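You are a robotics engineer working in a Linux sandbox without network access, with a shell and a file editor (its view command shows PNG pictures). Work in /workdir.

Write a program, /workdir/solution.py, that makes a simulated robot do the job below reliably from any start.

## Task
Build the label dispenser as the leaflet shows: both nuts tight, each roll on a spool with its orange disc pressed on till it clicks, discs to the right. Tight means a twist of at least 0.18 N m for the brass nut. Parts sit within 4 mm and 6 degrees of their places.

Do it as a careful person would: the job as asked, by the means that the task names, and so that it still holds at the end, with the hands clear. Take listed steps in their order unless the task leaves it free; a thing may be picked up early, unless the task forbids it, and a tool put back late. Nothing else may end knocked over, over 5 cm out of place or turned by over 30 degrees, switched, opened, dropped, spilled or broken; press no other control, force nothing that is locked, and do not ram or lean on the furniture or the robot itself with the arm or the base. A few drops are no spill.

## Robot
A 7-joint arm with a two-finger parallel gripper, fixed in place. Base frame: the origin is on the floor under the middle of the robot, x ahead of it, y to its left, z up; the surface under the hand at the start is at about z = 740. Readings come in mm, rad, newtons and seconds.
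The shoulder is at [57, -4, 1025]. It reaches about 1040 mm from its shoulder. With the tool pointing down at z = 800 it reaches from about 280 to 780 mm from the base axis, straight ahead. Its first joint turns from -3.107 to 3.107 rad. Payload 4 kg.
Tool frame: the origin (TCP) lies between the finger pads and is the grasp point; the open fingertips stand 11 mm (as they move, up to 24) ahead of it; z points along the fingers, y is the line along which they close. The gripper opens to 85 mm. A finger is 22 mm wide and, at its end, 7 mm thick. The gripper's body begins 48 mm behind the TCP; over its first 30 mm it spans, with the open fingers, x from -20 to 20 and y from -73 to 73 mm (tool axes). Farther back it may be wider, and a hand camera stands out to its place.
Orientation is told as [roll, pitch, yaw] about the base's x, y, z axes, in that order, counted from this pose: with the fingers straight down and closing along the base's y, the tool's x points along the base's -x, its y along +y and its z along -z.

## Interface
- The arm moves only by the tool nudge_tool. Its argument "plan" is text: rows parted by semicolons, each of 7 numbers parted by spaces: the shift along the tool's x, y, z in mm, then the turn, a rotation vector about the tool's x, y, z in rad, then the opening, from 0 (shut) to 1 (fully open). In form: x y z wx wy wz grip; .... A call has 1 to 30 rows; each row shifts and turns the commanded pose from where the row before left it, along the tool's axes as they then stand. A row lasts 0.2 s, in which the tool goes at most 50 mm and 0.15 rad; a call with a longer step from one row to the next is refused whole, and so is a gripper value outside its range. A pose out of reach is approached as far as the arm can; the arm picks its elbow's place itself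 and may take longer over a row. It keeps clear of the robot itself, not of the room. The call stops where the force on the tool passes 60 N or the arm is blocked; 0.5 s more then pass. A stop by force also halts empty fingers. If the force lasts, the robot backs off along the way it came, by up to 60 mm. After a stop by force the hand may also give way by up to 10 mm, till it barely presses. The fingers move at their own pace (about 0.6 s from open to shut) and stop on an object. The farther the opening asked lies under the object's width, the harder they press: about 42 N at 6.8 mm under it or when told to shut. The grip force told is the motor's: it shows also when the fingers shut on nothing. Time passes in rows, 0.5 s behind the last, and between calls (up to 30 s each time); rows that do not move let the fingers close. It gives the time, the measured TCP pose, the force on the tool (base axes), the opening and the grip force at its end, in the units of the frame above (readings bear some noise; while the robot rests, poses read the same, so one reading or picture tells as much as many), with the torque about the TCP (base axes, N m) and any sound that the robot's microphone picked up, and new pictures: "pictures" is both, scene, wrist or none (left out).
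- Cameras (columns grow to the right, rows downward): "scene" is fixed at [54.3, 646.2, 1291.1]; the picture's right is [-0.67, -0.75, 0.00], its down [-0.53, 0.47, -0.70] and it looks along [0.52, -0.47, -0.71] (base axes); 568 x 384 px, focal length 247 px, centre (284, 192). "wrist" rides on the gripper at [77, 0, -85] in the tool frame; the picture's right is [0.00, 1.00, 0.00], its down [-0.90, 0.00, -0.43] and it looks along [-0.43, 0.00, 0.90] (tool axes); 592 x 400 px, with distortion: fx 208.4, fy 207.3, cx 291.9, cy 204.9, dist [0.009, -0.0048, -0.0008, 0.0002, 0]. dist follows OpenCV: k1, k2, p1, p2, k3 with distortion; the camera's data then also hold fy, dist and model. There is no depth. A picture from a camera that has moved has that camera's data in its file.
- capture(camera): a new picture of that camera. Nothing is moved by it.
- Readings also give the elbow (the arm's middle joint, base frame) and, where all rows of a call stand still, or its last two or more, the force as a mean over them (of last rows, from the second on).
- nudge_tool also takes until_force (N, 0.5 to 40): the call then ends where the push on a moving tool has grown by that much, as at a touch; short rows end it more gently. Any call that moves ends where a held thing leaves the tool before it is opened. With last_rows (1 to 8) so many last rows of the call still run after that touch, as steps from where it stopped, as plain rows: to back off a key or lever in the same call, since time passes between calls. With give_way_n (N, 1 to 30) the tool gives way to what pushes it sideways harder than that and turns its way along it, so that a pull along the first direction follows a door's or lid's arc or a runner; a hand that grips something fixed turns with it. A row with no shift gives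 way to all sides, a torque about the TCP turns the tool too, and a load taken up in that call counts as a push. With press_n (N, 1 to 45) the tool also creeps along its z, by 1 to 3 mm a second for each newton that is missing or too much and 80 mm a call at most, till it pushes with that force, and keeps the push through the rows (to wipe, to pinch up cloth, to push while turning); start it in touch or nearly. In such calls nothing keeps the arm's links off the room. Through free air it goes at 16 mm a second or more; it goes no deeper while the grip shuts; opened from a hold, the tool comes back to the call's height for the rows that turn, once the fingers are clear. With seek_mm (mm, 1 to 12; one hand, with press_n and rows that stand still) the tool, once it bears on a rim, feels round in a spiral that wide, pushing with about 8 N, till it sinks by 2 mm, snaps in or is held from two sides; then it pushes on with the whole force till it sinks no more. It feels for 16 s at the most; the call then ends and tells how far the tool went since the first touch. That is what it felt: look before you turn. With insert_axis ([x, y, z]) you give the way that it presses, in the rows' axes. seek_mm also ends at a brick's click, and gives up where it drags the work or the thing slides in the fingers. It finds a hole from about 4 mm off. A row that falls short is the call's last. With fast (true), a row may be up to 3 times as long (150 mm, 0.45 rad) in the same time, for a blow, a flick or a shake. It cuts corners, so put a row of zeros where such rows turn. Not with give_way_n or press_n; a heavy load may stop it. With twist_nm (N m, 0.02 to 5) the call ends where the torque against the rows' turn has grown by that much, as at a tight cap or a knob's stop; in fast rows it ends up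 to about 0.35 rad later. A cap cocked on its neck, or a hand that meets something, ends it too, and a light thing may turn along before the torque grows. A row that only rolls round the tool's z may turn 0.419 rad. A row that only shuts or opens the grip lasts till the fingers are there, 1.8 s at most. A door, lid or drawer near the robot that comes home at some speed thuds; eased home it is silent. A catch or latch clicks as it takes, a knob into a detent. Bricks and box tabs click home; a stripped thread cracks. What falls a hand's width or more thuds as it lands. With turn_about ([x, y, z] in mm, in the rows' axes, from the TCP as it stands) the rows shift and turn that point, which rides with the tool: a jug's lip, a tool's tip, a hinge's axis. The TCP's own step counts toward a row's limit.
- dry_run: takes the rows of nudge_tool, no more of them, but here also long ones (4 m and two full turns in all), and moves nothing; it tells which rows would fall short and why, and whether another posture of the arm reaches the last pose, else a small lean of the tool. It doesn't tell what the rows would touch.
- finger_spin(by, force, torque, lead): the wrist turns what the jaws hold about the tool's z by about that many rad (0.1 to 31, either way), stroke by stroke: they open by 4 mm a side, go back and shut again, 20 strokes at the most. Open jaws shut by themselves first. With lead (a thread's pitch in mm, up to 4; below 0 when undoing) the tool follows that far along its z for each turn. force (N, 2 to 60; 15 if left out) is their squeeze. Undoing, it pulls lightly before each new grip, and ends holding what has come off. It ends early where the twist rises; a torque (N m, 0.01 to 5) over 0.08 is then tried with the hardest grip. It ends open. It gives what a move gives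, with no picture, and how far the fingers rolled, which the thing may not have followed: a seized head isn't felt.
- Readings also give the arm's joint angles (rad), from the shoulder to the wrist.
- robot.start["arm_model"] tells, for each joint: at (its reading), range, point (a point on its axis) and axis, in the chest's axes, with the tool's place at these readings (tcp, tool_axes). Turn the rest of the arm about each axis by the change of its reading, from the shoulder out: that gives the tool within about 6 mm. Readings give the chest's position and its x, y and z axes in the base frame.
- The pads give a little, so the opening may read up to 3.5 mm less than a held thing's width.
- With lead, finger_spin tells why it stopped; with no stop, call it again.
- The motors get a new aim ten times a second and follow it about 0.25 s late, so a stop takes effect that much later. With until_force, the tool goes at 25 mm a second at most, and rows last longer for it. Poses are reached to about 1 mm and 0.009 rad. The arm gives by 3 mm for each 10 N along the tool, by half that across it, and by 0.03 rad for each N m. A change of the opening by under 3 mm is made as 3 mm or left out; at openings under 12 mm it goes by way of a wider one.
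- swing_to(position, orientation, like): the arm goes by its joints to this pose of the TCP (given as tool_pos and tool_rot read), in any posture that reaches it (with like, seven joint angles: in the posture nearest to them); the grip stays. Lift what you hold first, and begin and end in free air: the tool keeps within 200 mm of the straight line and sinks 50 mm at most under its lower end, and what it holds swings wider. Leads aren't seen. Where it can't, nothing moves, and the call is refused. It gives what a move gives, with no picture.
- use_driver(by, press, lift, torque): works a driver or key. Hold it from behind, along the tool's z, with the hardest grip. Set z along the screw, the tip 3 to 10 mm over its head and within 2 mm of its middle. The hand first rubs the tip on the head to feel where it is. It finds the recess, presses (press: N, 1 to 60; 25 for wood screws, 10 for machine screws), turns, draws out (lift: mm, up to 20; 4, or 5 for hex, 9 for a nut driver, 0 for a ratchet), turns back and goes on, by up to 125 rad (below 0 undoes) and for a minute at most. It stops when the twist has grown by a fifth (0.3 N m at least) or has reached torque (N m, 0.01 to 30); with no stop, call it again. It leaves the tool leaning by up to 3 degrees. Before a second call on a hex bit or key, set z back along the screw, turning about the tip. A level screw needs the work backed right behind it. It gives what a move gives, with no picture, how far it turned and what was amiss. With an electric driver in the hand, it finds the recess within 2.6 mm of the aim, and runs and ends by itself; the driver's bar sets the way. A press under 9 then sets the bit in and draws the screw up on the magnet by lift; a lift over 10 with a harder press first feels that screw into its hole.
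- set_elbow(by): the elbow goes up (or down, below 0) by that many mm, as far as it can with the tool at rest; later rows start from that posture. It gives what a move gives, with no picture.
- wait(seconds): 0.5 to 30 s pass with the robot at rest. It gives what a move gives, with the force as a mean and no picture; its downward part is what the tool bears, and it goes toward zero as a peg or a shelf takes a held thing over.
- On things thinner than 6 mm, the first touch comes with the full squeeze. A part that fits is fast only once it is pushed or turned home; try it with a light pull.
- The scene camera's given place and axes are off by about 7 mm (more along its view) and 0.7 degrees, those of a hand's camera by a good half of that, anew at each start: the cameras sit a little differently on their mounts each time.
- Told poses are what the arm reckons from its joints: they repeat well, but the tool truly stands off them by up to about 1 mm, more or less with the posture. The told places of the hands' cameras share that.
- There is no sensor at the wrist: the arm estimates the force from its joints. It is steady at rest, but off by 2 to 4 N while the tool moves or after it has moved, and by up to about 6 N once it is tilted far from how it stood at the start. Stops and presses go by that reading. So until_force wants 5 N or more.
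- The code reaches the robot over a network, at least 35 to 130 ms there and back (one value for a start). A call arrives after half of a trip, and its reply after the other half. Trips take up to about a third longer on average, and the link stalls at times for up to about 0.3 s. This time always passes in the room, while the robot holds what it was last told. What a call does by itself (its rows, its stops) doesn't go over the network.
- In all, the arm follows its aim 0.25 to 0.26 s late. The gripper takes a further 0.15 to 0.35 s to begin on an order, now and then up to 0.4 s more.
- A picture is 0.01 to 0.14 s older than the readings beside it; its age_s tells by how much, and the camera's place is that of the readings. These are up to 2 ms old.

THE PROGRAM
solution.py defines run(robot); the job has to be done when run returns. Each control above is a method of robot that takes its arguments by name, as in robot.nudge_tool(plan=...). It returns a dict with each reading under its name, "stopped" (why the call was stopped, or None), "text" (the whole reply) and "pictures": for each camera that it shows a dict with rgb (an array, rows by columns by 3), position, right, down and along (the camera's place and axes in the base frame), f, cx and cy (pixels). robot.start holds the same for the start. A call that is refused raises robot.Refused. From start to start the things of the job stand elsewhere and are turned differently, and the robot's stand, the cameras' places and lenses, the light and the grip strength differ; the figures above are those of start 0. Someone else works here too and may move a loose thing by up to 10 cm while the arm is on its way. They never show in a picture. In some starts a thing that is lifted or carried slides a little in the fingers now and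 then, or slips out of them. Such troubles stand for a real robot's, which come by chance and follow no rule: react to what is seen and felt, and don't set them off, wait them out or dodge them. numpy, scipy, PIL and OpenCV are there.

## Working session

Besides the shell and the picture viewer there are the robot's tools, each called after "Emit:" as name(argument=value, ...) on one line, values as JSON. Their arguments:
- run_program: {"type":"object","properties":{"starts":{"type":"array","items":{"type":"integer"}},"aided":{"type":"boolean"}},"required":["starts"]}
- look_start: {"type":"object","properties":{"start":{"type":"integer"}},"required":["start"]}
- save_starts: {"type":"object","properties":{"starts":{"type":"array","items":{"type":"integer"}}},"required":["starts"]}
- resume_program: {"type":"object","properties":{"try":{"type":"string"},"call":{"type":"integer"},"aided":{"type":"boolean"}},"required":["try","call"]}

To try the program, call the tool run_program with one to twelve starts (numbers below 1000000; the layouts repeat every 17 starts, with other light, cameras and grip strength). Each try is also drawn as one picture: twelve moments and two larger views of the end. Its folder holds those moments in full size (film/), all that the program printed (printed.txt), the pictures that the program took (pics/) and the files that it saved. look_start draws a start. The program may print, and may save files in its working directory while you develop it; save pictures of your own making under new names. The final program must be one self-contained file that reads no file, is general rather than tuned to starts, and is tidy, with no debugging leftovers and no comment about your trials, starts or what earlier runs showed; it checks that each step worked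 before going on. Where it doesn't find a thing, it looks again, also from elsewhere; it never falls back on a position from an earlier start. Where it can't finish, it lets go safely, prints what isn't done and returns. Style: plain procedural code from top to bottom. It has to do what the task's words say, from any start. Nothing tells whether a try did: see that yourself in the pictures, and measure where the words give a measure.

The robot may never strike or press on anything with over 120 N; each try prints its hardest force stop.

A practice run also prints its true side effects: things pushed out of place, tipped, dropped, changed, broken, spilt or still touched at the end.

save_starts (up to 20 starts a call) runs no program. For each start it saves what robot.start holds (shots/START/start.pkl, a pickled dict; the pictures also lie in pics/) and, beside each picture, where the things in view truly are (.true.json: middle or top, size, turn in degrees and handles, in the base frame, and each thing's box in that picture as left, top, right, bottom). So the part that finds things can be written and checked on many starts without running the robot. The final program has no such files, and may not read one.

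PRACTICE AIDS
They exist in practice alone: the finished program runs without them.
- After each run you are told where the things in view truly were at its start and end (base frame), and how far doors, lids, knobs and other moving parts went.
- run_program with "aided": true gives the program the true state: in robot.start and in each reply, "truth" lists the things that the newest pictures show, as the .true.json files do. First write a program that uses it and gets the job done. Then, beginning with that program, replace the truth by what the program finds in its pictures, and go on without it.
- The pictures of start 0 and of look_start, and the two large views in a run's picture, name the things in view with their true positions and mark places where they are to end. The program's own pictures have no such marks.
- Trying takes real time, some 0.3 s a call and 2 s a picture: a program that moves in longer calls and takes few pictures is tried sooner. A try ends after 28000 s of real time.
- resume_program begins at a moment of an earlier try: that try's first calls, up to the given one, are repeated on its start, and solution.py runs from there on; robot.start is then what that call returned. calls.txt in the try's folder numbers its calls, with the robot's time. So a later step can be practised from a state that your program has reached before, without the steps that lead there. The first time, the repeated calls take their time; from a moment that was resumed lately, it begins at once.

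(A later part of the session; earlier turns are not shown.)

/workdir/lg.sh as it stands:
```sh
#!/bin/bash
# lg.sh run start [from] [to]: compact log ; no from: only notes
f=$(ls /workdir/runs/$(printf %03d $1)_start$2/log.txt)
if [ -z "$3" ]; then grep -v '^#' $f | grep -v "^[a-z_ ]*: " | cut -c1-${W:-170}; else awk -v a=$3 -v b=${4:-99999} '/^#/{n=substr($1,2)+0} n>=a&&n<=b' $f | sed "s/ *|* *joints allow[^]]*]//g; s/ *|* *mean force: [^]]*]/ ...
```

Emit:
run_program(starts=[17,53,20,21], aided=true)

```text
start 17: the program ran to its end; ended at 963 s after 527 calls; force stops 0; side effects: none; picture: runs/016_start17/film.png
truly, at the start (base frame, mm): dispenser base middle [469.0, 405.0, 763.0], turned -45.0 degrees; side plate middle [187.0, 609.0, 769.0], turned -41.0 degrees; side plate middle [239.0, 585.0, 769.0], turned -57.0 degrees; side plate middle [288.0, 559.0, 769.0], turned -45.0 degrees; side plate middle [312.0, 528.0, 769.0], turned -52.0 degrees; locking bar middle [371.0, 298.0, 746.0], turned -36.0 degrees; steel rod middle [339.0, 210.0, 757.0], turned 41.0 degrees; rubber rod middle [306.0, 181.0, 757.0], turned 41.0 degrees; spool middle [510.0, 150.0, 780.0], turned -48.0 degrees; red label roll middle [649.0, 35.0, 760.0], turned 129.0 degrees; spool middle [576.0, 210.0, 780.0], turned -48.0 degrees; yellow label roll middle [709.0, 153.0, 760.0], turned 80.0 degrees; spool middle [643.0, 270.0, 780.0], turned -48.0 degrees; blue label roll middle [540.0, 46.0, 760.0], turned 162.0 degrees; brass nut middle [38.0, 452.0, 747.0], turned 39.0 degrees; brass nut middle [204.0, 301.0, 747.0], turned -89.0 degrees
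truly, at the end (base frame, mm): dispenser base middle [466.0, 399.0, 763.0], turned -45.0 degrees; side plate middle [490.0, 375.0, 777.0], turned -45.0 degrees; side plate middle [539.0, 325.0, 777.0], turned -46.0 degrees; side plate middle [442.0, 424.0, 777.0], turned -46.0 degrees; side plate middle [394.0, 473.0, 777.0], turned -45.0 degrees; locking bar middle [511.0, 445.0, 768.0], turned 135.0 degrees; steel rod middle [422.0, 357.0, 775.0], turned 44.0 degrees; rubber rod middle [442.0, 374.0, 775.0], turned 44.0 degrees; spool middle [512.0, 150.0, 780.0], turned -47.0 degrees; red label roll middle [511.0, 150.0, 779.0], turned 105.0 degrees; spool middle [579.0, 211.0, 780.0], turned -48.0 degrees; yellow label roll middle [709.0, 153.0, 760.0], turned 80.0 degrees; spool middle [646.0, 271.0, 780.0], turned -48.0 degrees; blue label roll middle [540.0, 46.0, 760.0], turned 162.0 degrees; brass nut middle [608.0, 347.0, 781.0], turned 5.0 degrees; brass nut middle [415.0, 542.0, 781.0], turned -59.0 degrees
Trying again: the nut does not get tight.
Trying again: the disc does not click.
Trying again: the disc does not click.
Trying again: the disc does not click.
Trying again: the disc does not click.
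Trying again: the arm was stopped on its way.
Stopped (it went wrong five times). Not done: the red roll, the yellow roll, the blue roll.

start 53: the program ran to its end; ended at 309 s after 192 calls; force stops 0; side effects: none; picture: runs/016_start53/film.png
truly, at the start (base frame, mm): dispenser base middle [570.0, 412.0, 763.0], turned -45.0 degrees; side plate middle [328.0, 686.0, 769.0], turned -35.0 degrees; side plate middle [349.0, 628.0, 769.0], turned -40.0 degrees; side plate middle [406.0, 601.0, 769.0], turned -42.0 degrees; side plate middle [442.0, 586.0, 769.0], turned -45.0 degrees; locking bar middle [473.0, 309.0, 746.0], turned -39.0 degrees; steel rod middle [395.0, 281.0, 757.0], turned 47.0 degrees; rubber rod middle [365.0, 248.0, 757.0], turned 47.0 degrees; spool middle [608.0, 160.0, 780.0], turned -45.0 degrees; red label roll middle [811.0, 95.0, 760.0], turned -53.0 degrees; spool middle [672.0, 223.0, 780.0], turned -45.0 degrees; yellow label roll middle [869.0, 269.0, 760.0], turned -58.0 degrees; spool middle [735.0, 287.0, 780.0], turned -45.0 degrees; blue label roll middle [685.0, -13.0, 760.0], turned -104.0 degrees; brass nut middle [198.0, 489.0, 747.0], turned -18.0 degrees; brass nut middle [204.0, 391.0, 747.0], turned 147.0 degrees
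truly, at the end (base frame, mm): dispenser base middle [570.0, 412.0, 763.0], turned -45.0 degrees; side plate middle [595.0, 388.0, 777.0], turned -45.0 degrees; side plate middle [643.0, 339.0, 777.0], turned -45.0 degrees; side plate middle [498.0, 486.0, 777.0], turned -45.0 degrees; side plate middle [547.0, 437.0, 777.0], turned -45.0 degrees; locking bar middle [615.0, 458.0, 778.0], turned -46.0 degrees; steel rod middle [395.0, 281.0, 757.0], turned 47.0 degrees; rubber rod middle [365.0, 248.0, 757.0], turned 47.0 degrees; spool middle [608.0, 160.0, 780.0], turned -45.0 degrees; red label roll middle [811.0, 95.0, 760.0], turned -53.0 degrees; spool middle [672.0, 223.0, 780.0], turned -45.0 degrees; yellow label roll middle [869.0, 269.0, 760.0], turned -58.0 degrees; spool middle [735.0, 287.0, 780.0], turned -45.0 degrees; blue label roll middle [685.0, -13.0, 760.0], turned -104.0 degrees; brass nut middle [198.0, 489.0, 747.0], turned -18.0 degrees; brass nut middle [204.0, 391.0, 747.0], turned 147.0 degrees
Trying again: the bar sits askew.
Trying again: the bar is out of reach.
Trying again: the bar is out of reach.
Trying again: the bar is out of reach.
Trying again: the bar is out of reach.
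Stopped (it went wrong five times). Not done: the locking bar, the nuts, the rods, the red roll, the yellow roll, the blue roll.

start 20: the program ran to its end; ended at 888 s after 500 calls; force stops 0; side effects: none; picture: runs/016_start20/film.png
truly, at the start (base frame, mm): dispenser base middle [445.0, 470.0, 763.0], turned -43.0 degrees; side plate middle [227.0, 711.0, 769.0], turned -39.0 degrees; side plate middle [240.0, 657.0, 769.0], turned -47.0 degrees; side plate middle [307.0, 644.0, 769.0], turned -44.0 degrees; side plate middle [317.0, 603.0, 769.0], turned -47.0 degrees; locking bar middle [358.0, 389.0, 746.0], turned -44.0 degrees; steel rod middle [320.0, 297.0, 757.0], turned 53.0 degrees; rubber rod middle [293.0, 262.0, 757.0], turned 53.0 degrees; spool middle [480.0, 203.0, 780.0], turned -47.0 degrees; red label roll middle [628.0, 145.0, 760.0], turned 76.0 degrees; spool middle [546.0, 264.0, 780.0], turned -47.0 degrees; yellow label roll middle [752.0, 173.0, 760.0], turned -76.0 degrees; spool middle [660.0, 299.0, 774.0], turned 91.0 degrees; blue label roll middle [523.0, 77.0, 760.0], turned -66.0 degrees; brass nut middle [68.0, 553.0, 747.0], turned -122.0 degrees; brass nut middle [141.0, 384.0, 747.0], turned -173.0 degrees
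truly, at the end (base frame, mm): dispenser base middle [445.0, 470.0, 763.0], turned -43.0 degrees; side plate middle [471.0, 447.0, 777.0], turned -43.0 degrees; side plate middle [522.0, 400.0, 777.0], turned -43.0 degrees; side plate middle [421.0, 494.0, 777.0], turned -43.0 degrees; side plate middle [370.0, 541.0, 777.0], turned -43.0 degrees; locking bar middle [489.0, 518.0, 768.0], turned -43.0 degrees; steel rod middle [405.0, 426.0, 775.0], turned -133.0 degrees; rubber rod middle [422.0, 444.0, 775.0], turned 47.0 degrees; spool middle [485.0, 204.0, 780.0], turned -49.0 degrees; red label roll middle [485.0, 204.0, 779.0], turned 27.0 degrees; spool middle [550.0, 266.0, 780.0], turned -47.0 degrees; yellow label roll middle [752.0, 173.0, 760.0], turned -76.0 degrees; spool middle [616.0, 326.0, 780.0], turned 173.0 degrees; blue label roll middle [523.0, 77.0, 760.0], turned -66.0 degrees; brass nut middle [589.0, 423.0, 781.0], turned 78.0 degrees; brass nut middle [389.0, 610.0, 781.0], turned -176.0 degrees
Trying again: the disc does not click.
Trying again: the disc does not click.
Trying again: the disc does not click.
Trying again: the disc does not click.
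Trying again: the disc does not click.
Stopped (it went wrong five times). Not done: the red roll, the yellow roll, the blue roll.

start 21: the program ran to its end; ended at 720 s after 424 calls; force stops 0; side effects: none; picture: runs/016_start21/film.png
truly, at the start (base frame, mm): dispenser base middle [473.0, 342.0, 763.0], turned -44.0 degrees; side plate middle [262.0, 626.0, 769.0], turned -47.0 degrees; side plate middle [285.0, 573.0, 769.0], turned -62.0 degrees; side plate middle [348.0, 561.0, 769.0], turned -45.0 degrees; side plate middle [352.0, 502.0, 769.0], turned -57.0 degrees; locking bar middle [366.0, 241.0, 746.0], turned -47.0 degrees; steel rod middle [331.0, 203.0, 757.0], turned 41.0 degrees; rubber rod middle [298.0, 174.0, 757.0], turned 41.0 degrees; spool middle [559.0, 67.0, 774.0], turned 39.0 degrees; red label roll middle [722.0, 18.0, 760.0], turned 155.0 degrees; spool middle [625.0, 131.0, 773.0], turned -67.0 degrees; yellow label roll middle [789.0, 193.0, 760.0], turned -159.0 degrees; spool middle [652.0, 236.0, 780.0], turned -44.0 degrees; blue label roll middle [602.0, -41.0, 760.0], turned -137.0 degrees; brass nut middle [170.0, 326.0, 747.0], turned -134.0 degrees; clip disc middle [173.0, 475.0, 748.0], turned 122.0 degrees
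truly, at the end (base frame, mm): dispenser base middle [473.0, 341.0, 763.0], turned -45.0 degrees; side plate middle [400.0, 413.0, 777.0], turned -45.0 degrees; side plate middle [547.0, 268.0, 777.0], turned -45.0 degrees; side plate middle [449.0, 365.0, 777.0], turned -45.0 degrees; side plate middle [498.0, 317.0, 777.0], turned -44.0 degrees; locking bar middle [518.0, 386.0, 768.0], turned 135.0 degrees; steel rod middle [331.0, 203.0, 757.0], turned 41.0 degrees; rubber rod middle [298.0, 174.0, 757.0], turned 41.0 degrees; spool middle [559.0, 67.0, 774.0], turned 39.0 degrees; red label roll middle [722.0, 18.0, 760.0], turned 155.0 degrees; spool middle [625.0, 131.0, 773.0], turned -67.0 degrees; yellow label roll middle [789.0, 193.0, 760.0], turned -159.0 degrees; spool middle [652.0, 236.0, 780.0], turned -44.0 degrees; blue label roll middle [602.0, -41.0, 760.0], turned -137.0 degrees; brass nut middle [616.0, 290.0, 781.0], turned -108.0 degrees; brass nut middle [421.0, 482.0, 782.0], turned 9.0 degrees
Trying again: the nut sits askew.
Trying again: the nut is not in its place.
Trying again: the fingers met something at the nut.
Trying again: the nut is not between the fingers.
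Trying again: the nut is not between the fingers.
Trying again: the nut is not between the fingers.
Trying again: the nut is not between the fingers.
Trying again: the nut is not between the fingers.
Stopped (it went wrong five times). Not done: the nuts, the rods, the red roll, the yellow roll, the blue roll.
```

```bash
cd /workdir; tail -qn1 runs/016*/log.txt; n=$(grep -m1 'press_disc' runs/016_start17/log.txt | cut -d' ' -f1 | tr -d '#'); W=260 ./lg.sh 16 17 $((n-12)) $((n+7)) | sed 's/ q \[[^]]*\]//; s/fit_roll>load_spool>//'; echo; ./lg.sh 16 17 | grep -E 'twist|sweep|TROUB|TRUTH|confirm nut' | sed 's/ pull.*left/ /; s/twist //' | tr '\n' ';' | cut -c1-2500
```

```text
real 1804 cpu 34
real 1608 cpu 36
real 1182 cpu 35
real 455 cpu 26
#389 take>approach>look PIC 65
close [-0.01  0.41  0.    0.  ] 0.45
#390 take>lower 5 {'until_force': 6} t728 [166.7, 403.9, 763.6] F [2.1, 0.8, 0.7] M [-0.11, 0.31, 0.11] w 67.2 0.0  
left -0.5 off 0.3
#391 take>set_fingers 1  t730 [166.9, 403.8, 764.5] F [0.7, 1.4, 3.7] M [-0.32, 0.07, 0.05] w 56.8 33.4  
#392 insert>bring>travel 17  t734 [512.0, 149.2, 860.0] F [0.4, 1.4, -0.2] M [-0.22, -0.02, 0.1] w 56.8 33.1  
#393 insert>bring>look PIC 66
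   in hand disc [-1.65  0.71 -0.  ] 0.0 0.48
   in hand disc [ 0.61  0.2  -3.31] 2.2 0.6
SLID
follow holder [ 0.45  0.39  0.   -0.15] 0.62
#394 insert>bring>move 2  t735 [511.1, 150.6, 840.1] F [2.4, -0.1, 1.5] M [0.05, 0.36, 0.05] w 56.8 33.2  
#395 insert>lower 14 {'until_force': 6} t738 [511.8, 151.1, 815.3] F [-0.1, 1.7, 1.2] M [-0.24, 0.01, 0.17] w 56.8 33.2  stopped in row 13: TOUCH's line, as far along as the tool got
seated 3.59
#396 insert>lower 5 {'until_force': 10} t740 [511.5, 150.6, 814.9] F [-0.7, 1.3, 1.7] M [-0.14, 0.0, 0.06] w 56.8 33.1  stopped in row 5: TOUCH's line, as far along as the tool got
pushed 3.19
#397 let_go>set_fingers 1  t742 [511.0, 150.8, 814.6] F [-0.9, 0.8, -1.0] M [-0.01, -0.18, -0.01] w 62.9 0.2  
#398 let_go>rise>move 2  t742 [511.2, 150.8, 849.5] F [1.2, 0.3, -0.7] M [0.02, 0.17, 0.06] w 62.9 0.0  
#399 confirm>travel 3  t744 [492.9, 144.3, 875.1] F [1.1, 1.6, -0.1] M [-0.12, 0.11, 0.0] w 85.3 0.0  
#400 confirm>look PIC 67
follow holder [-0.18 -0.19  0.   -0.03] 0.48
confirm disc [1.32 0.16 1.58] 0.86 | [1.75 0.18 2.04] [ 0.34 -1.15  2.78] 0.83
#401 press_disc>travel 7  t746 [519.6, 148.3, 853.2] F [1.1, 0.4, 0.1] M [-0.05, 0.03, -0.04] w 15.5 0.1  
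#402 press_disc>move 1  t747 [519.3, 148.4, 847.0] F [2.7, 0.6, 0.2] M [-0.16, 0.26, 0.14] w 15.5 0.1  
#403 press_disc>lower 9 {'until_force': 6} t750 [519.7, 148.6, 833.3] F [1.7, 1.3, 0.5] M [-0.16, 0.15, -0.01] w 15.5 0.1  stopped in row 9: TOUCH's line, as far along as the tool got
touch 4.416450246311001
#404 press_disc>lower 12 {'until_force': 30} t753 [520.1, 148.4, 832.0] F [0.0, 1.4, 0.9] M [-0.34, 0.06, -0.04] w 15.5 0.3  heard: snap | stopped in row 12: TOUCH's line, as far along as the tool got
press 30 3.1164502463110466 False
#405 press_disc>lower 11 {'until_force': 40} t756 [520.5, 148.5, 831.5] F [-5.7, -1.3, 33.1] M [-0.36, 0.39, -0.01] w 16.4 2.5  
press 40 2.6164502463110466 False
#406 press_disc>rise>move 2  t757 [518.2, 148.3, 847.3] F [1.6, 1.2, -0.4] M [-0.16, 0.09, 0.12] w 15.5 0.1  
TROUBLE the disc does not click
#407 free_hand>set_fingers 1  t758 [518.1, 148.3, 847.2] F [1.6, 1.2, -0.4] M [-0.16, 0.08, 0.12] w 23.7 0.1  
#408 free_hand 2  t759 [518.2, 148.2, 859.2] F [2.1, 0.7, 0.1] M [-0.11, 0.25, -0.12] w 23.7 0.0  

confirm nut [-0.14  3.63 -1.18] 0.74 | [ 0.67  3.92 -1.66] [ 1.44 -2.49 -1.35] 0.72;sweep 2.0;0.03  35.2;0.0  33.2;-0.01  31.2;-0.01  29.2;0.03  27.2;0.0  25.2;0.02  23.2;0.01  21.2;-0.02  19.2;-0.01  17.2;0.01  15.2;0.03  13.2;0.01  11.2;0.05  9.2;0.02  7.2;-0.02  5.2;0.0  3.2;0.03  1.2;TRUTH [(38, 452, 747, 39, 0), (414, 545, 782, 131, 0)];confirm nut [0.88 0.13 1.09] 0.75 | [ 1.25 -0.06  2.25] [-1.16 -0.18  0.61] 0.75;sweep 2.0;-0.01  56.5;0.03  54.5;0.03  52.5;0.03  50.5;0.01  48.5;0.0  46.5;0.02  44.5;0.0  42.5;0.01  40.5;0.0  38.5;0.07  36.5;0.01  34.5;0.09  32.5;0.06  30.5;0.04  28.5;0.02  26.5;0.05  24.5;-0.04  22.5;0.14  20.5;0.05  18.5;0.02  18.1;-0.08  17.3;0.19  16.1;0.14  14.5;0.01  14.1;0.32  13.7;0.05  12.9;0.22  12.5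;TRUTH [(608, 348, 781, 5, 0), (416, 543, 782, 130, 0)];confirm nut [0.65 0.2  0.77] 0.67 | [0.9  0.71 2.18] [ 2.73  0.89 -0.33] 0.71;sweep 2.0;0.12  21.3;0.06  19.3;0.02  18.9;0.4  18.1;-0.07  16.9;0.28  16.5;TRUTH [(608, 348, 781, 5, 0), (415, 542, 781, -59, 0)];confirm nut [1.03 0.08 1.15] 0.64 | [ 1.71 -0.7   4.18] [-4.3   2.36  1.25] 0.7;sweep 2.0;0.09  18.8;-0.04  16.8;0.05  14.8;-0.02  12.8;0.04  10.8;-0.16  8.8;0.05  6.8;0.08  4.8;0.14  2.8;0.24  0.8;0.21  0.4;TRUTH [(608, 347, 781, 5, 0), (415, 542, 781, -59, 0)];TROUBLE the nut does not get tight;sweep 2.0;0.18  18.8;0.15  16.8;0.21  16.4;0.36  16.0;0.06  15.6;0.29  15.2;TRUTH [(608, 347, 781, 5, 0), (415, 542, 781, -59, 0)];confirm nut [ 0.64 -0.04  0.59] 0.67 | [0.86 0.43 1.15] [ 2.45 -0.14 -0.56] 0.64;TROUBLE the disc does not click;TROUBLE the disc does not click;TROUBLE the disc does not click;TROUBLE the disc does not click;TROUBLE the arm was stopped on its way;
```

```bash
cd /workdir && ./lg.sh 16 21 | sed -n '/DONE the locking/,$p' | sed 's/ pull.*left/ /; s/twist //' | tr '\n' ';' | cut -c1-3500; echo; echo;  ./lg.sh 16 53 | sed -n '/DONE the side/,$p' | head -16; for s in 17 53 20 21; do ./lg.sh 16 $s | grep -E '^(seated|pushed|sought|SLID|DROP)' | cut -c1-12 | sed 's/seated /|/' | tr '\n' ' '; echo; done
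```

```text
DONE the locking bar;take nut [170.51 325.73 740.     0.  ] cost 0.5 tilt 0;again nut [ 0.23 -0.12  0.    0.  ] 0.58;close [-0.19 -0.25  0.    0.  ] 0.72;left -0.5 off 0.2;   in hand nut [ 0.29 -0.18 -0.  ] 0.0 0.67;   in hand nut [-0.5  -0.23  0.97] 0.1 0.72;follow base [-0.22 -0.33  0.    0.23] 0.71;seated 2.9;pushed 2.8;sought -0.5 [-0.5   0.31];follow base [ 0.31 -0.1   0.   -0.3 ] 0.61;confirm nut [-0.72 -0.1   0.25] 0.61 | [-2.29  3.25  5.9 ] [ 6.42  3.34 -1.28] 0.68;sweep 2.0;0.07  35.2;-0.11  33.2;-0.04  31.2;-0.05  29.2;0.02  27.2;-0.01  25.2;0.07  23.2;-0.05  21.2;-0.01  19.2;0.02  17.2;-0.04  15.2;0.02  13.2;0.03  11.2;-0.03  9.2;-0.04  7.2;-0.09  5.2;-0.03  3.2;-0.06  1.2;TRUTH [(419, 484, 782, 9, 0)];take nut [ 95.68 401.39 740.     0.  ] cost 2.5 tilt 0;again nut [-0.45 -0.28  0.    0.  ] 0.52;close [-0.2  -0.03  0.    0.  ] 0.65;left -0.2 off 0.3;   in hand nut [-0.63 -0.1   0.  ] -0.0 0.65;   in hand nut [ 0.44 -0.09 -1.49] 0.0 0.65;follow base [-0.68  1.14  0.    0.08] 0.77;seated -0.3;follow base [3.64 3.57 0.   0.18] 0.64;confirm nut [-0.71 -0.63  0.69] 0.18 | [ 0.55 -4.68  1.02] [3.31 0.9  0.81] 0.76;TROUBLE the nut sits askew;take nut [616.12 293.28 782.52 -43.38] cost 0.9 tilt 3;again nut [ 0.34 -0.16  0.    0.  ] 0.57;close [0.44 0.28 0.   0.  ] 0.68;left -0.0 off 0.4;   in hand nut [-0.38 -0.3   0.  ] 0.0 0.68;   in hand nut [-2.28 -0.31  2.39] -1.8 0.72;follow base [ 0.41 -1.49  0.   -0.8 ] 0.69;seated 4.69;pushed 4.69;sought -0.71 [4.42 1.82];follow base [-0.14  0.13  0.   -0.23] 0.73;confirm nut [-0.06  1.69  0.89] 0.16 | [0.18 2.16 7.8 ] [-1.22  4.71 -0.02] 0.23;TROUBLE the nut is not in its place;gone nut 0.0;missing ['nut'];missing ['nut'];missing ['nut'];missing ['nut'];missing ['nut'];missing ['nut'];missing ['nut'];missing ['nut'];found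 nut [658.05 333.91 740.     0.  ] 0.55;take nut [658.05 333.91 740.     0.  ] cost 2.4 tilt 14;again nut [1.  3.6 0.  0. ] 0.62;close [-0.2  0.2  0.   0. ] 0.37;left 39.0 off 39.0;TROUBLE the fingers met something at the nut;take nut [656.83 336.06 740.     0.  ] cost 2.5 tilt 14;again nut [2.34 1.13 0.   0.  ] 0.62;close [-0.33  0.5   0.    0.  ] 0.34;left 0.3 off 0.3;   in hand nut [-0.68 -0.66  0.  ] -0.0 0.32;   in hand nut [ 2.24 -0.21 -4.48] -1.3 0.33;follow base [ 0.26 -1.    0.   -0.04] 0.48;seated 3.22;pushed 2.32;sought -1.88 [-1.8  -1.14];follow base [-2.08  0.08  0.   -0.61] 0.67;confirm nut [ 1.51 -0.39  1.03] 0.58 | [ 1.42 -0.57  3.12] [-2.28  1.34 -0.47] 0.59;sweep 2.0;0.0  56.5;TROUBLE the nut is not between the fingers;sweep 2.0;TROUBLE the nut is not between the fingers;sweep 2.0;TROUBLE the nut is not between the fingers;sweep 2.0;TROUBLE the nut is not between the fingers;sweep 2.0;TROUBLE the nut is not between the fingers;STOPPED it went wrong five times;real 1182 cpu 35;


DONE the side plates
take bar [473.1  308.3  740.   140.59] cost 7.2 tilt 20
again bar [0.58 0.56 0.   0.1 ] 0.89
close [-0.55  0.56  0.   -0.06] 0.89
left -0.1 off 0.3
   in hand bar [ 0.36 -0.15  0.  ] -0.0 0.86
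   in hand bar [ 1.22 -0.18 -1.24] -0.9 0.85
follow base [-0.82  0.8   0.   -0.16] 0.65
seated 10.34
pushed 10.34
follow base [0.3  0.23 0.   0.32] 0.36
confirm bar [-0.83  0.25  2.33] 0.58 | [ 3.54  0.11 13.14] [ 0.79  0.51 -0.35] 0.82
TROUBLE the bar sits askew
TROUBLE the bar is out of reach
TROUBLE the bar is out of reach
TROUBLE the bar is out of reach
|8.4 pushed 5.0 sought -0.4  |8.9 pushed 5.1 sought -0.4  SLID |-0.19 |8.2 pushed 5.1 sought -0.1  |0.35 |0.1 SLID |3.27 pushed 3.17 sought -1.73 sought 0.53  |0.14 sought 0.41  SLID |-0.16 SLID |-0.03 SLID |3.59 pushed 3.19 
|-0.26 |-0.03 |6.8 pushed 0.0 |0.0 |10.34 pushed 10.34 
|0.38 |-0.48 |0.11 |7.9 pushed 4.5 sought -0.2  |0.16 |-0.2 |0.04 |-0.09 SLID |0.62 |5.92 pushed 0.52 |-0.3 SLID |20.32 pushed 20.32 sought 6.82  
|8.1 pushed -0.1 |0.4 |0.1 |0.0 |10.1 pushed 10.1 |2.9 pushed 2.8 sought -0.5  |-0.3 |4.69 pushed 4.69 sought -0.71 |3.22 pushed 2.32 sought -1.88 
```

```bash
cd /workdir && ls && wc -l src/*.py && cat mk.sh && cat src/a_head.py src/b_shapes.py
```

```text
__pycache__
dev.py
dev_tail.py
e1.py
geo.py
lg.sh
lib0.py
lib1.py
mk.sh
mont.py
pics
runs
sh.py
shots
solution.py
src
start0
t1.py
t10.py
t11.py
t12.py
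t13.py
t14.py
t2.py
t3.py
t4.py
t5.py
t6.py
t7.py
t8.py
t9.py
tmp
up.py
vis.py
x1.py
x2.py
x3.py
x4.py
   61 src/a_head.py
  142 src/b_shapes.py
  167 src/c_vision.py
  109 src/d_search.py
  171 src/e_motion.py
  150 src/f_find.py
  120 src/g_grips.py
  330 src/h_skills.py
   91 src/y_start.py
   54 src/z_run.py
 1395 total
#!/bin/bash
# mk.sh [main-file]: development build
cd /workdir; cat src/[a-y]_*.py ${1:-src/z_run.py} dev_tail.py > solution.py; python -m py_compile solution.py && wc -l solution.py
"""Builds the label dispenser: plates, locking bar, nuts, rods, then three loaded spools.

Lengths are in mm, angles in rad, poses are 4 x 4 matrices in the robot's base frame.
Parts are found by laying their known outlines over the hand camera's pictures.
"""
import cv2
import numpy as np
from scipy.spatial.transform import Rotation

X, Y, Z = np.eye(3)
TABLE = 740.0
S = {}          # what is known during a run: the robot, its readings, the parts' poses


# ---------------------------------------------------------------- poses

def pose(place=(0, 0, 0), turn=(0, 0, 0)):
    T = np.eye(4)
    T[:3, :3] = cv2.Rodrigues(np.array(turn, float))[0]
    T[:3, 3] = place
    return T


def inv(T):
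    return np.linalg.inv(T)


def apply(T, points):
    return np.asarray(points, float) @ T[:3, :3].T + T[:3, 3]


def turn_of(T):
    return Rotation.from_matrix(T[:3, :3]).as_rotvec()


def shifted(T, by):
    return pose(by) @ T


def norm(v):
    return float(np.linalg.norm(v))


def level(angle):
    return np.array([np.cos(angle), np.sin(angle), 0.0])


def heading(v):
    return float(np.arctan2(v[1], v[0]))


def wrap(angle):
    return (angle + np.pi) % (2 * np.pi) - np.pi


def between(a, b):
    """The shortest turn that takes direction a to direction b."""
    axis = np.cross(a, b)
    return axis / max(norm(axis), 1e-9) * np.arctan2(norm(axis), a @ b)


# ---------------------------------------------------------------- the parts' shapes

def spaced(low, high, gap):
    n = max(1, round(abs(high - low) / gap))
    return low + (high - low) * (np.arange(n) + 0.5) / n


def line(a, b, gap=6.0):
    """Points along an edge, each with the edge's direction."""
    a, b = np.array(a, float), np.array(b, float)
    along = (b - a) / norm(b - a)
    return np.array([(*(a + k * along), *along) for k in spaced(0, norm(b - a), gap)])


def ring(radius, z, x=0.0, y=0.0):
    a = np.linspace(0, 2 * np.pi, int(np.clip(radius * 2, 12, 44)), endpoint=False)
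    c, s = np.cos(a), np.sin(a)
    return np.c_[x + radius * c, y + radius * s, z + 0 * a, -s, c, 0 * a]


def raster(profile):
    mask = np.zeros((1000, 1400), np.uint8)
    cv2.fillPoly(mask, [np.int32(np.round((np.array(profile) + (175, 125)) * 4))], 1)
    return cv2.erode(mask, np.ones((3, 3), np.uint8)) > 0


def sides(profile, gap):
    """Points round a profile, each with the outward direction."""
    return [(p[0], p[1], p[4], -p[3]) for a, b in zip(profile, profile[1:] + profile[:1])
            for p in line((*a, 0), (*b, 0), gap)]


def prism(profile, half, marks=(), gap=6.0):
    """A (y, z) profile drawn out along x from -half to half."""
    edges = list(marks)
    for a, b in zip(profile, profile[1:] + profile[:1]):
        edges += [line((x, *a), (x, *b), gap) for x in (-half, half)]
        edges.append(line((-half, *a), (half, *a), min(gap, half * 0.7)))
    mask = raster(profile)
    skin = [(x, y, z, 0, ny, nz) for y, z, ny, nz in sides(profile, gap) for x in spaced(-half, half, gap)]
    rows, columns = np.nonzero(cv2.erode(np.uint8(mask), np.ones((15, 15), np.uint8))[::32, ::32])
    skin += [(side * half, 8 * c - 175, 8 * r - 125, side, 0, 0) for r, c in zip(rows, columns) for side in (-1, 1)]
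    return dict(half=half, mask=mask, edges=np.vstack(edges), walls=[], skin=np.array(skin))


def block(length, width, height, marks=(), gap=8.0):
    y = width / 2
    return prism([(-y, 0), (y, 0), (y, height), (-y, height)], length / 2, marks, gap)


def turned(profile):
    """An (r, z) profile turned about z."""
    walls = [(a[0], a[1], b[1]) for a, b in zip(profile, profile[1:]) if a[0] == b[0] > 0]
    skin = [(*(r * level(a) + z * Z), *(nr * level(a) + nz * Z)) for r, z, nr, nz in sides(profile, 5.0) if r
            for a in spaced(0, 2 * np.pi, min(6 / r, 0.7))]
    return dict(half=None, mask=raster([(r or -2, z) for r, z in profile]), walls=walls, skin=np.array(skin),
                edges=np.vstack([ring(r, z) for r, z in profile if r]))


def notch(middle, half, floor, top):
    return [(middle + half + 2.5, top), (middle + half, top - 2.5), (middle + half, floor),
            (middle - half, floor), (middle - half, top - 2.5), (middle - half - 2.5, top)]


def slot_rim(u):
    rim = [(u + x * 8.9, y * 76.9, 18) for x, y in ((-1, -1), (1, -1), (1, 1), (-1, 1))]
    return np.vstack([line(a, b, 8) for a, b in zip(rim, rim[1:] + rim[:1])])


# The base's frame: x to the right, y to the back (the studs' side), z up from the table.
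SLOTS = (-103.5, -34.5, 34.5, 103.5)
STUD_X, STUD_Y = 137.0, 64.0
PIN_NOTCH, RUBBER_NOTCH, STEEL_NOTCH = 5.0, -35.5, -61.5
HOLES = (-90.0, 0.0, 90.0)
BAR_SEAT, NUT_SEAT, NUT_START, PITCH = 22.0, 34.0, 41.5, 1.25
SLOT_FLOOR, HOLE_FLOOR, ROLL_SEAT, DISC_SEAT = 8.0, 7.3, 12.0, 40.2
SHAPES = {
    "base": block(310, 170, 18),
    "slots": dict(block(8, 8, 8), edges=np.vstack([slot_rim(x) for x in SLOTS])),
    "stud": turned([(0, 18), (4, 18), (4, 44), (0, 45)]),
    "plate": prism([(-75, 0), (75, 0), (75, 14), (41, 14), (41, 37), (21, 58), *notch(PIN_NOTCH, 4.8, 42, 58),
                    (-9, 58), (-21.4, 45.5), (-21.4, 35.8), *notch(RUBBER_NOTCH, 5.6, 21.7, 35.8),
                    *notch(STEEL_NOTCH, 5.6, 21.7, 35.8), (-75, 35.8)], 7.0),
    "bar": block(303.4, 19.7, 11.7, [ring(5, 11.7, x) for x in (-STUD_X, STUD_X)]),
    "nut": turned([(4, 0), (9, 0), (9, 3.8), (13.7, 3.8), (13.7, 14.8), (4, 14.8)]),
    "rod": turned([(0, -119), (7.8, -119), (7.8, -114), (5, -114), (5, 114), (7.8, 114), (7.8, 119), (0, 119)]),
    "rest": block(12, 70, 17, gap=5),
    "holder": block(242, 60, 15),
    "spool": turned([(0, 0), (4, 0), (4, 8), (29, 8), (29, 11.5), (12.2, 11.5), (12.2, 40.2), (4, 40.2), (4, 65), (0, 66)]),
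    "roll": turned([(13.1, 0), (26, 0), (26, 40.1), (13.1, 40.1)]),
    "disc": turned([(4.1, 0), (12, 0), (12, 12.3), (28.5, 12.3), (28.5, 16.5), (4.1, 16.5)]),
}


def inside(name, points):
    """Which of the points, given in the shape's own frame, lie in its material."""
    shape = SHAPES[name]
    if shape["half"] is None:
        across, within = np.hypot(points[..., 0], points[..., 1]), True
    else:
        across, within = points[..., 1], abs(points[..., 0]) < shape["half"] - 0.25
    column = np.clip((across + 175) * 4 + 0.5, 0, 1399).astype(int)
    row = np.clip((points[..., 2] + 125) * 4 + 0.5, 0, 999).astype(int)
    return shape["mask"][row, column] & within


def features(pieces, which):
    """The "edges" or the "skin" of the pieces, each a (shape, pose), as points with directions."""
    return np.vstack([np.c_[apply(T, SHAPES[name][which][:, :3]), SHAPES[name][which][:, 3:] @ T[:3, :3].T]
                      for name, T in pieces])


def hidden(points, eye, pieces):
    toward = (eye - points) / np.linalg.norm(eye - points, axis=1, keepdims=True)
    rays = points[:, None] + toward[:, None] * (0.8 + np.arange(30.0) ** 1.4)[:, None]
    return np.any([inside(name, apply(inv(T), rays)).any(1) for name, T in pieces], 0)


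def outline(pieces, eye, others=()):
    """The edge points of the pieces that can be seen from eye past the others."""
    found = [features(pieces, "edges")]
    for name, T in pieces:
        local = apply(inv(T), eye)
        for radius, low, high in SHAPES[name]["walls"]:
            if norm(local[:2]) > 1.2 * radius:
                for side in (-1, 1):
                    rim = radius * level(heading(local) + side * np.arccos(radius / norm(local[:2])))
                    found.append(line(apply(T, rim + low * Z), apply(T, rim + high * Z), 3 + abs(high - low) / 60))
    found = np.vstack(found)
    toward = (eye - found[:, :3]) / np.linalg.norm(eye - found[:, :3], axis=1, keepdims=True)
    found = found[abs((toward * found[:, 3:]).sum(1)) < 0.93]
    return found[~hidden(found[:, :3], eye, [*pieces, *others])]


def top_points(pieces):
    """Points spread over the faces of the pieces that are seen from above."""
    skin = features(pieces, "skin")
    tops = skin[skin[:, 5] > 0.75, :3]
    tops = tops[np.random.default_rng(0).permutation(len(tops))[:80]]
    return tops[~hidden(tops, tops[0] + 5000 * Z, pieces)]
```

```bash
cd /workdir && cat src/c_vision.py src/d_search.py
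```

```text
# ---------------------------------------------------------------- pictures

GAMMA = 2.2


def fingertip(width):
    """How far the fingertips stand ahead of the TCP at an opening."""
    return 24 - 13 * (max(width - 5, 0) / 80) ** 2.3


def hand_boxes(width):
    """The hand as boxes (low corner, high corner) in the tool frame: fingers first."""
    half, tip = width / 2, fingertip(width)
    boxes = []
    for side in (-1, 1):
        for x, y0, y1, z0, z1 in ((11, half, half + 7.5, tip - 9, tip), (11, half, half + 14, tip - 38, tip - 9),
                                  (19, half + 2, half + 27, tip - 55, tip - 34),
                                  (19, half, 52 + half / 2, -95, tip - 55)):
            boxes.append(((-x, min(side * y0, side * y1), z0), (x, max(side * y0, side * y1), z1)))
    return boxes + [((-20, -40, -80), (20, 40, -48)), ((-56, -40, -135), (40, 40, -80)),
                    ((40, -22, -135), (100, 22, -82)), ((-45, -48, -200), (84, 48, -135)),
                    ((-48, -48, -350), (48, 48, -200))]


def corners(low, high):
    return np.array([(x, y, z) for x in (low[0], high[0]) for y in (low[1], high[1]) for z in (low[2], high[2])])


def told_pose(picture):
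    T = pose(picture["position"])
    u, _, vt = np.linalg.svd(np.stack([picture["right"], picture["down"], picture["along"]], 1))
    T[:3, :3] = u @ vt
    return T


def make_view(picture, width=None):
    """A picture made ready for fitting; width is the opening, for the hand's camera."""
    view = dict(picture, told=told_pose(picture), on_hand=width is not None)
    view["light"] = cv2.GaussianBlur((picture["rgb"].astype(np.float32) + 10) ** GAMMA, (0, 0), 0.6)
    view["log"] = np.log(view["light"]) / GAMMA
    free = np.zeros(picture["rgb"].shape[:2], np.float32)
    free[3:-3, 3:-3] = 1
    if view["on_hand"]:
        view["tool"] = view["told"] @ inv(S["eye"])
        for box in hand_boxes(width)[:9]:
            hull = cv2.convexHull(np.int32(project(view, apply(view["tool"], corners(*box)))))
            cv2.fillConvexPoly(free, hull, 0)
        free = cv2.erode(free, np.ones((5, 5), np.uint8))
    view["free"] = free
    return view


def camera(view):
    return view["told"] @ S["mount"] if view["on_hand"] else view["told"]


def project(view, points, lens=None):
    p = apply(inv(camera(view) if lens is None else lens), points)
    depth = np.maximum(p[..., 2], 0.4 * np.hypot(p[..., 0], p[..., 1]) + 1e-6)
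    x, y = p[..., 0] / depth, p[..., 1] / depth
    k1, k2, p1, p2, _ = view.get("dist", np.zeros(5))
    r2 = x * x + y * y
    grow = 1 + k1 * r2 + k2 * r2 * r2
    column = view["f"] * (x * grow + 2 * p1 * x * y + p2 * (r2 + 2 * x * x)) + view["cx"] - 0.5
    row = view.get("fy", view["f"]) * (y * grow + p1 * (r2 + 2 * y * y) + 2 * p2 * x * y) + view["cy"] - 0.5
    return np.stack([column, row], -1)


def sample(image, pixels):
    flat = pixels.astype(np.float32).reshape(len(pixels), -1, 2)
    values = cv2.remap(image, flat[..., 0], flat[..., 1], cv2.INTER_LINEAR, borderMode=cv2.BORDER_REPLICATE)
    return values.reshape(pixels.shape[:-1] + image.shape[2:])


# ---------------------------------------------------------------- fitting a shape to pictures

def placed(model, T):
    return [(name, T @ local) for name, local in model]


def scan(view, model, T, reach, others):
    """The model's visible edge points, and the picture's edge strength across each, in half pixels."""
    edges = outline(placed(model, T), camera(view)[:3, 3], others)
    if len(edges):
        edges = edges[sample(view["free"], project(view, edges[:, :3])) > 0.9]
    if len(edges) < 4:
        return None
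    at = project(view, edges[:, :3])
    along = project(view, edges[:, :3] + 0.2 * edges[:, 3:]) - at
    along /= np.linalg.norm(along, axis=1, keepdims=True) + 1e-9
    normal = along[:, ::-1] * (1, -1)
    steps = np.arange(-2 * reach - 2, 2 * reach + 3) / 2
    across = at[:, None] + steps[:, None] * normal[:, None]
    strip = sample(view["light"], across[:, :, None] + np.array([-1.5, 0, 1.5])[:, None] * along[:, None, None])
    askew, strip = ((strip[:, 2:-2, 2] - strip[:, 2:-2, 0]) ** 2).mean(2) / 9, strip.mean(2)
    slope = np.sqrt(((strip[:, 2:] - strip[:, :-2]) ** 2).mean(2))
    before, slope, after = slope[:, :-2], slope[:, 1:-1], slope[:, 2:]
    contrast = slope / (GAMMA * strip[:, 2:-2].mean(2)) * sample(view["free"], across[:, 2:-2])
    peak = (slope >= before) & (slope > after) & (contrast > 0.4 * cv2.dilate(contrast, np.ones((1, 11), np.uint8)))
    strength = peak * np.clip(contrast - 0.016, 0, None) / (contrast + 0.02) / (1 + (5 * askew / (slope ** 2 + 1e-6)) ** 2)
    offset = steps[2:-2] + 0.25 * (after - before) / np.maximum(2 * slope - before - after, 1e-6)
    return dict(view=view, points=apply(inv(T), edges[:, :3]), at=at, normal=normal, strength=strength, offset=offset)


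def nudged(T, frame, by):
    return frame @ pose(by[:3], by[3:]) @ inv(frame) @ T


def misfit(scans, T, mount=None):
    """How far, in pixels, the scanned points lie from where they were scanned when the model is at T."""
    return np.concatenate([((project(s["view"], apply(T, s["points"]), None if mount is None else s["view"]["told"] @ mount)
                             - s["at"]) * s["normal"]).sum(1) for s in scans])


def nearest_edges(scans, near):
    strength, offset = (np.vstack([s[key] for s in scans]) for key in ("strength", "offset"))
    best = (strength * np.exp(-0.5 * (offset / near) ** 2)).argmax(1)
    rows = np.arange(len(best))
    return offset[rows, best], strength[rows, best]


def solve(residual, count, weight, scale):
    """Robust least squares; the unknowns are in units of their expected spread."""
    r = residual(np.zeros(count))
    J = np.stack([(residual(0.01 * e) - r) / 0.01 for e in np.eye(count)], 1)
    x = np.zeros(count)
    for soft in (4, 2, 1, 1, 1, 1):
        w = weight / (1 + ((r + J @ x) / (scale * soft)) ** 2) ** 2
        x = -np.linalg.solve(J.T @ (J * w[:, None]) + np.eye(count), J.T @ (w * r))
    return x


def fit(views, model, T, spread, frame=None, others=(), reach=10):
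    """Moves the model from T onto the pictures' edges. spread says how far it may shift along and turn
    about the axes of frame. Gives the pose and the share of its outline that was seen there."""
    frame = pose(T[:3, 3]) if frame is None else frame
    spread = np.array(spread, float)
    ways = np.diag(spread)[spread > 0]
    dice = np.random.default_rng(0)
    for stage, span in enumerate((reach, 3, 2, 2)):
        scans = [s for s in (scan(view, model, T, span, others) for view in views) if s]
        if not scans:
            return T, 0.0
        if stage == 3 or not len(ways):
            offset, strength = nearest_edges(scans, 0.8)
            return T, float(((abs(offset) < 0.9) & (strength > 0.15)).sum() / (len(offset) + 4))
        if stage == 0:
            J = np.stack([misfit(scans, nudged(T, frame, 0.01 * way)) / 0.01 for way in ways])
            strength = np.vstack([s["strength"] for s in scans]).astype(np.float32)
            keep = dice.permutation(len(strength))[:400]
            tries = dice.uniform(-1, 1, (3000, len(ways)))
            for blur in (1.5, 1.2, 0.9, 0.7, 0.6):
                bell = np.exp(-0.5 * (np.arange(-8, 9) / 2 / blur) ** 2).astype(np.float32)
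                worth = np.max([b * np.roll(np.pad(strength[keep], ((0, 0), (9, 9))), k - 8, 1)
                                for k, b in enumerate(bell)], 0)
                index = np.clip(np.round(2 * tries @ J[:, keep]).astype(int) + 2 * span + 9, 0, worth.shape[1] - 1)
                score = worth[np.arange(len(keep)), index].mean(1) - 0.015 * (tries ** 2).mean(1)
                best = tries[np.argsort(-score)[:40]]
                jitter = 0.5 * blur * np.linalg.cholesky(inv(J @ J.T / J.shape[1] + 9 * np.eye(len(ways))))
                tries = np.vstack([best, np.repeat(best, 30, 0) + dice.normal(size=(1200, len(ways))) @ jitter.T])
            T = nudged(T, frame, best[0] @ ways)
        else:
            offset, strength = nearest_edges(scans, span / 2.5)
            step = solve(lambda x: misfit(scans, nudged(T, frame, x @ ways)) - offset, len(ways), strength, 0.7)
            T = nudged(T, frame, step @ ways)


# ---------------------------------------------------------------- searching a picture for a part

def single(name):
    return [(name, np.eye(4))]


BASE = [("base", np.eye(4)), ("slots", np.eye(4))] + [("stud", pose((x, STUD_Y, 0))) for x in (-STUD_X, STUD_X)]
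ROD = [("rod", pose(turn=np.pi / 2 * Y))]
RACK = [("rest", pose((x, 0, 0))) for x in (-75, 75)]
UNIT = [("spool", np.eye(4)), ("roll", pose(ROLL_SEAT * Z)), ("disc", pose(DISC_SEAT * Z))]

# Colours as ranges of (red less green, red and green less blue, brightness less the picture's median), in logs.
GREY = ((-0.15, 0.12), (-0.17, 0.2), (-0.3, 1.6))
BLACK = ((-0.17, 0.12), (-0.2, 0.17), (-3.0, -0.2))
WOOD = ((0.1, 0.38), (0.17, 0.62), (-1.0, 0.6))
ORANGE = ((0.38, 0.9), (0.42, 1.5), (-0.8, 0.7))

# Per kind: its model, its colour, and the angle after which it looks the same again (0: round).
KINDS = {
    "base": (BASE, ((-0.3, -0.02), (-0.45, -0.08), (-1.2, 0.4)), 2 * np.pi),
    "plate": (single("plate"), GREY, 2 * np.pi),
    "bar": (single("bar"), GREY, np.pi),
    "nut": (single("nut"), ((0.0, 0.35), (0.45, 1.6), (-1.1, 1.1)), 0),
    "rubber rod": (ROD, BLACK, np.pi),
    "steel rod": (ROD, GREY, np.pi),
    "rack": (RACK, WOOD, np.pi),
    "holder": (single("holder"), WOOD, np.pi),
    "spool": (single("spool"), BLACK, 0),
    "red roll": (single("roll"), ((0.52, 1.2), (0.25, 0.72), (-0.8, 0.6)), 0),
    "yellow roll": (single("roll"), ((0.0, 0.35), (0.65, 1.7), (-0.7, 0.7)), 0),
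    "blue roll": (single("roll"), ((-0.8, -0.12), (-1.1, -0.33), (-0.6, 0.7)), 0),
    "disc": (single("disc"), ORANGE, 0),
    "unit": (UNIT, ORANGE, 0),
}


def likeness(view, colour):
    """Per pixel, how well the picture has the colour, from 0 to 1."""
    if colour not in view:
        red, green, blue = np.moveaxis(cv2.GaussianBlur(view["log"], (0, 0), 0.8), 2, 0)
        bright = (red + green + blue) / 3
        parts = (red - green, (red + green) / 2 - blue, bright - np.median(bright[view["free"] > 0]))
        view[colour] = view["free"].copy()
        for value, (low, high) in zip(parts, colour):
            view[colour] *= np.clip(1 + np.minimum(value - low, high - value) / 0.12, 0, 1)
    return view[colour]


def colour_share(views, kind, T, others=()):
    """How much of the part's top has its colour."""
    model, colour, _ = KINDS[kind]
    tops, good, seen = top_points(placed(model, T)), 0, 1
    for view in views:
        pixels = project(view, tops)
        shown = ~hidden(tops, camera(view)[:3, 3], [*placed(model, T), *others])
        good += sample(likeness(view, colour), pixels) @ shown
        seen += sample(view["free"], pixels) @ shown
    return float(good / seen)


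def search(view, kind, lying, middle, half, count, yaws=None):
    """The likeliest poses of a kind of part within half of middle. lying is its pose at the origin;
    it is tried at every place and yaw."""
    model, colour, period = KINDS[kind]
    cell = 2.0 if view["on_hand"] else 4.0
    if yaws is None:
        yaws = np.arange(0, period if abs(lying[2, 2]) > 0.99 else 2 * np.pi, 0.025 * cell) if period or lying[2, 2] < 0.99 else [0.0]
    edges = outline(placed(model, lying), (0, 0, 1300.0))
    edges = edges[np.random.default_rng(0).permutation(len(edges))[:110]]
    tops = top_points(placed(model, lying))[:20]
    margin = int(np.hypot(edges[:, 0], edges[:, 1]).max() / cell) + 2
    size = 2 * int(half / cell) + 1
    axis = (np.arange(size + 2 * margin) - margin - size // 2) * cell
    x, y = np.meshgrid(middle[0] + axis, middle[1] + axis)
    layers = {}
    for height in {round(z / 5) * 5 for z in np.r_[edges[:, 2], tops[:, 2]]}:
        pixels = project(view, np.stack([x, y, height + 0 * x], -1))
        image = sample(view["log"], pixels)
        dx, dy = (cv2.Sobel(image, -1, *order, scale=1 / 8) for order in ((1, 0), (0, 1)))
        a, b = (dx * dx - dy * dy).mean(2), (2 * dx * dy).mean(2)
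        power = np.hypot(a, b) + 1e-9
        gain = sample(view["free"], pixels) / (power + 0.03 * np.sqrt(power) + 0.0003)
        layers[height] = (cv2.GaussianBlur(a * gain, (0, 0), 0.8), cv2.GaussianBlur(b * gain, (0, 0), 0.8),
                          sample(likeness(view, colour), pixels))

    def window(point, which):
        column, row = np.round(point[:2] / cell).astype(int) + margin
        return layers[round(point[2] / 5) * 5][which][row:row + size, column:column + size]

    best, best_yaw = np.zeros((size, size), np.float32), np.zeros((size, size))
    for yaw in yaws:
        spin = pose(turn=yaw * Z)
        score = np.zeros((size, size), np.float32)
        for point, twice in zip(apply(spin, edges[:, :3]), 2 * (np.arctan2(edges[:, 4], edges[:, 3]) + yaw)):
            cv2.scaleAdd(window(point, 0), -np.cos(twice), score, score)
            cv2.scaleAdd(window(point, 1), -np.sin(twice), score, score)
        score *= 0.15 + sum(window(point, 2) for point in apply(spin, tops)) / len(tops)
        best_yaw[score > best] = yaw
        best = np.maximum(best, score)
    found = []
    while len(found) < count and best.max() > 0:
        row, column = np.unravel_index(best.argmax(), best.shape)
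        found.append(pose((x[0, column + margin], y[row + margin, 0], 0), best_yaw[row, column] * Z) @ lying)
        covered = (apply(found[-1] @ inv(lying), edges[:, :3])[:, :2] - middle[:2]) / cell + size // 2
        cv2.fillConvexPoly(best, cv2.convexHull(np.int32(covered)), 0)
        cv2.circle(best, (int(column), int(row)), int(12 / cell), 0, -1)
    return found
```

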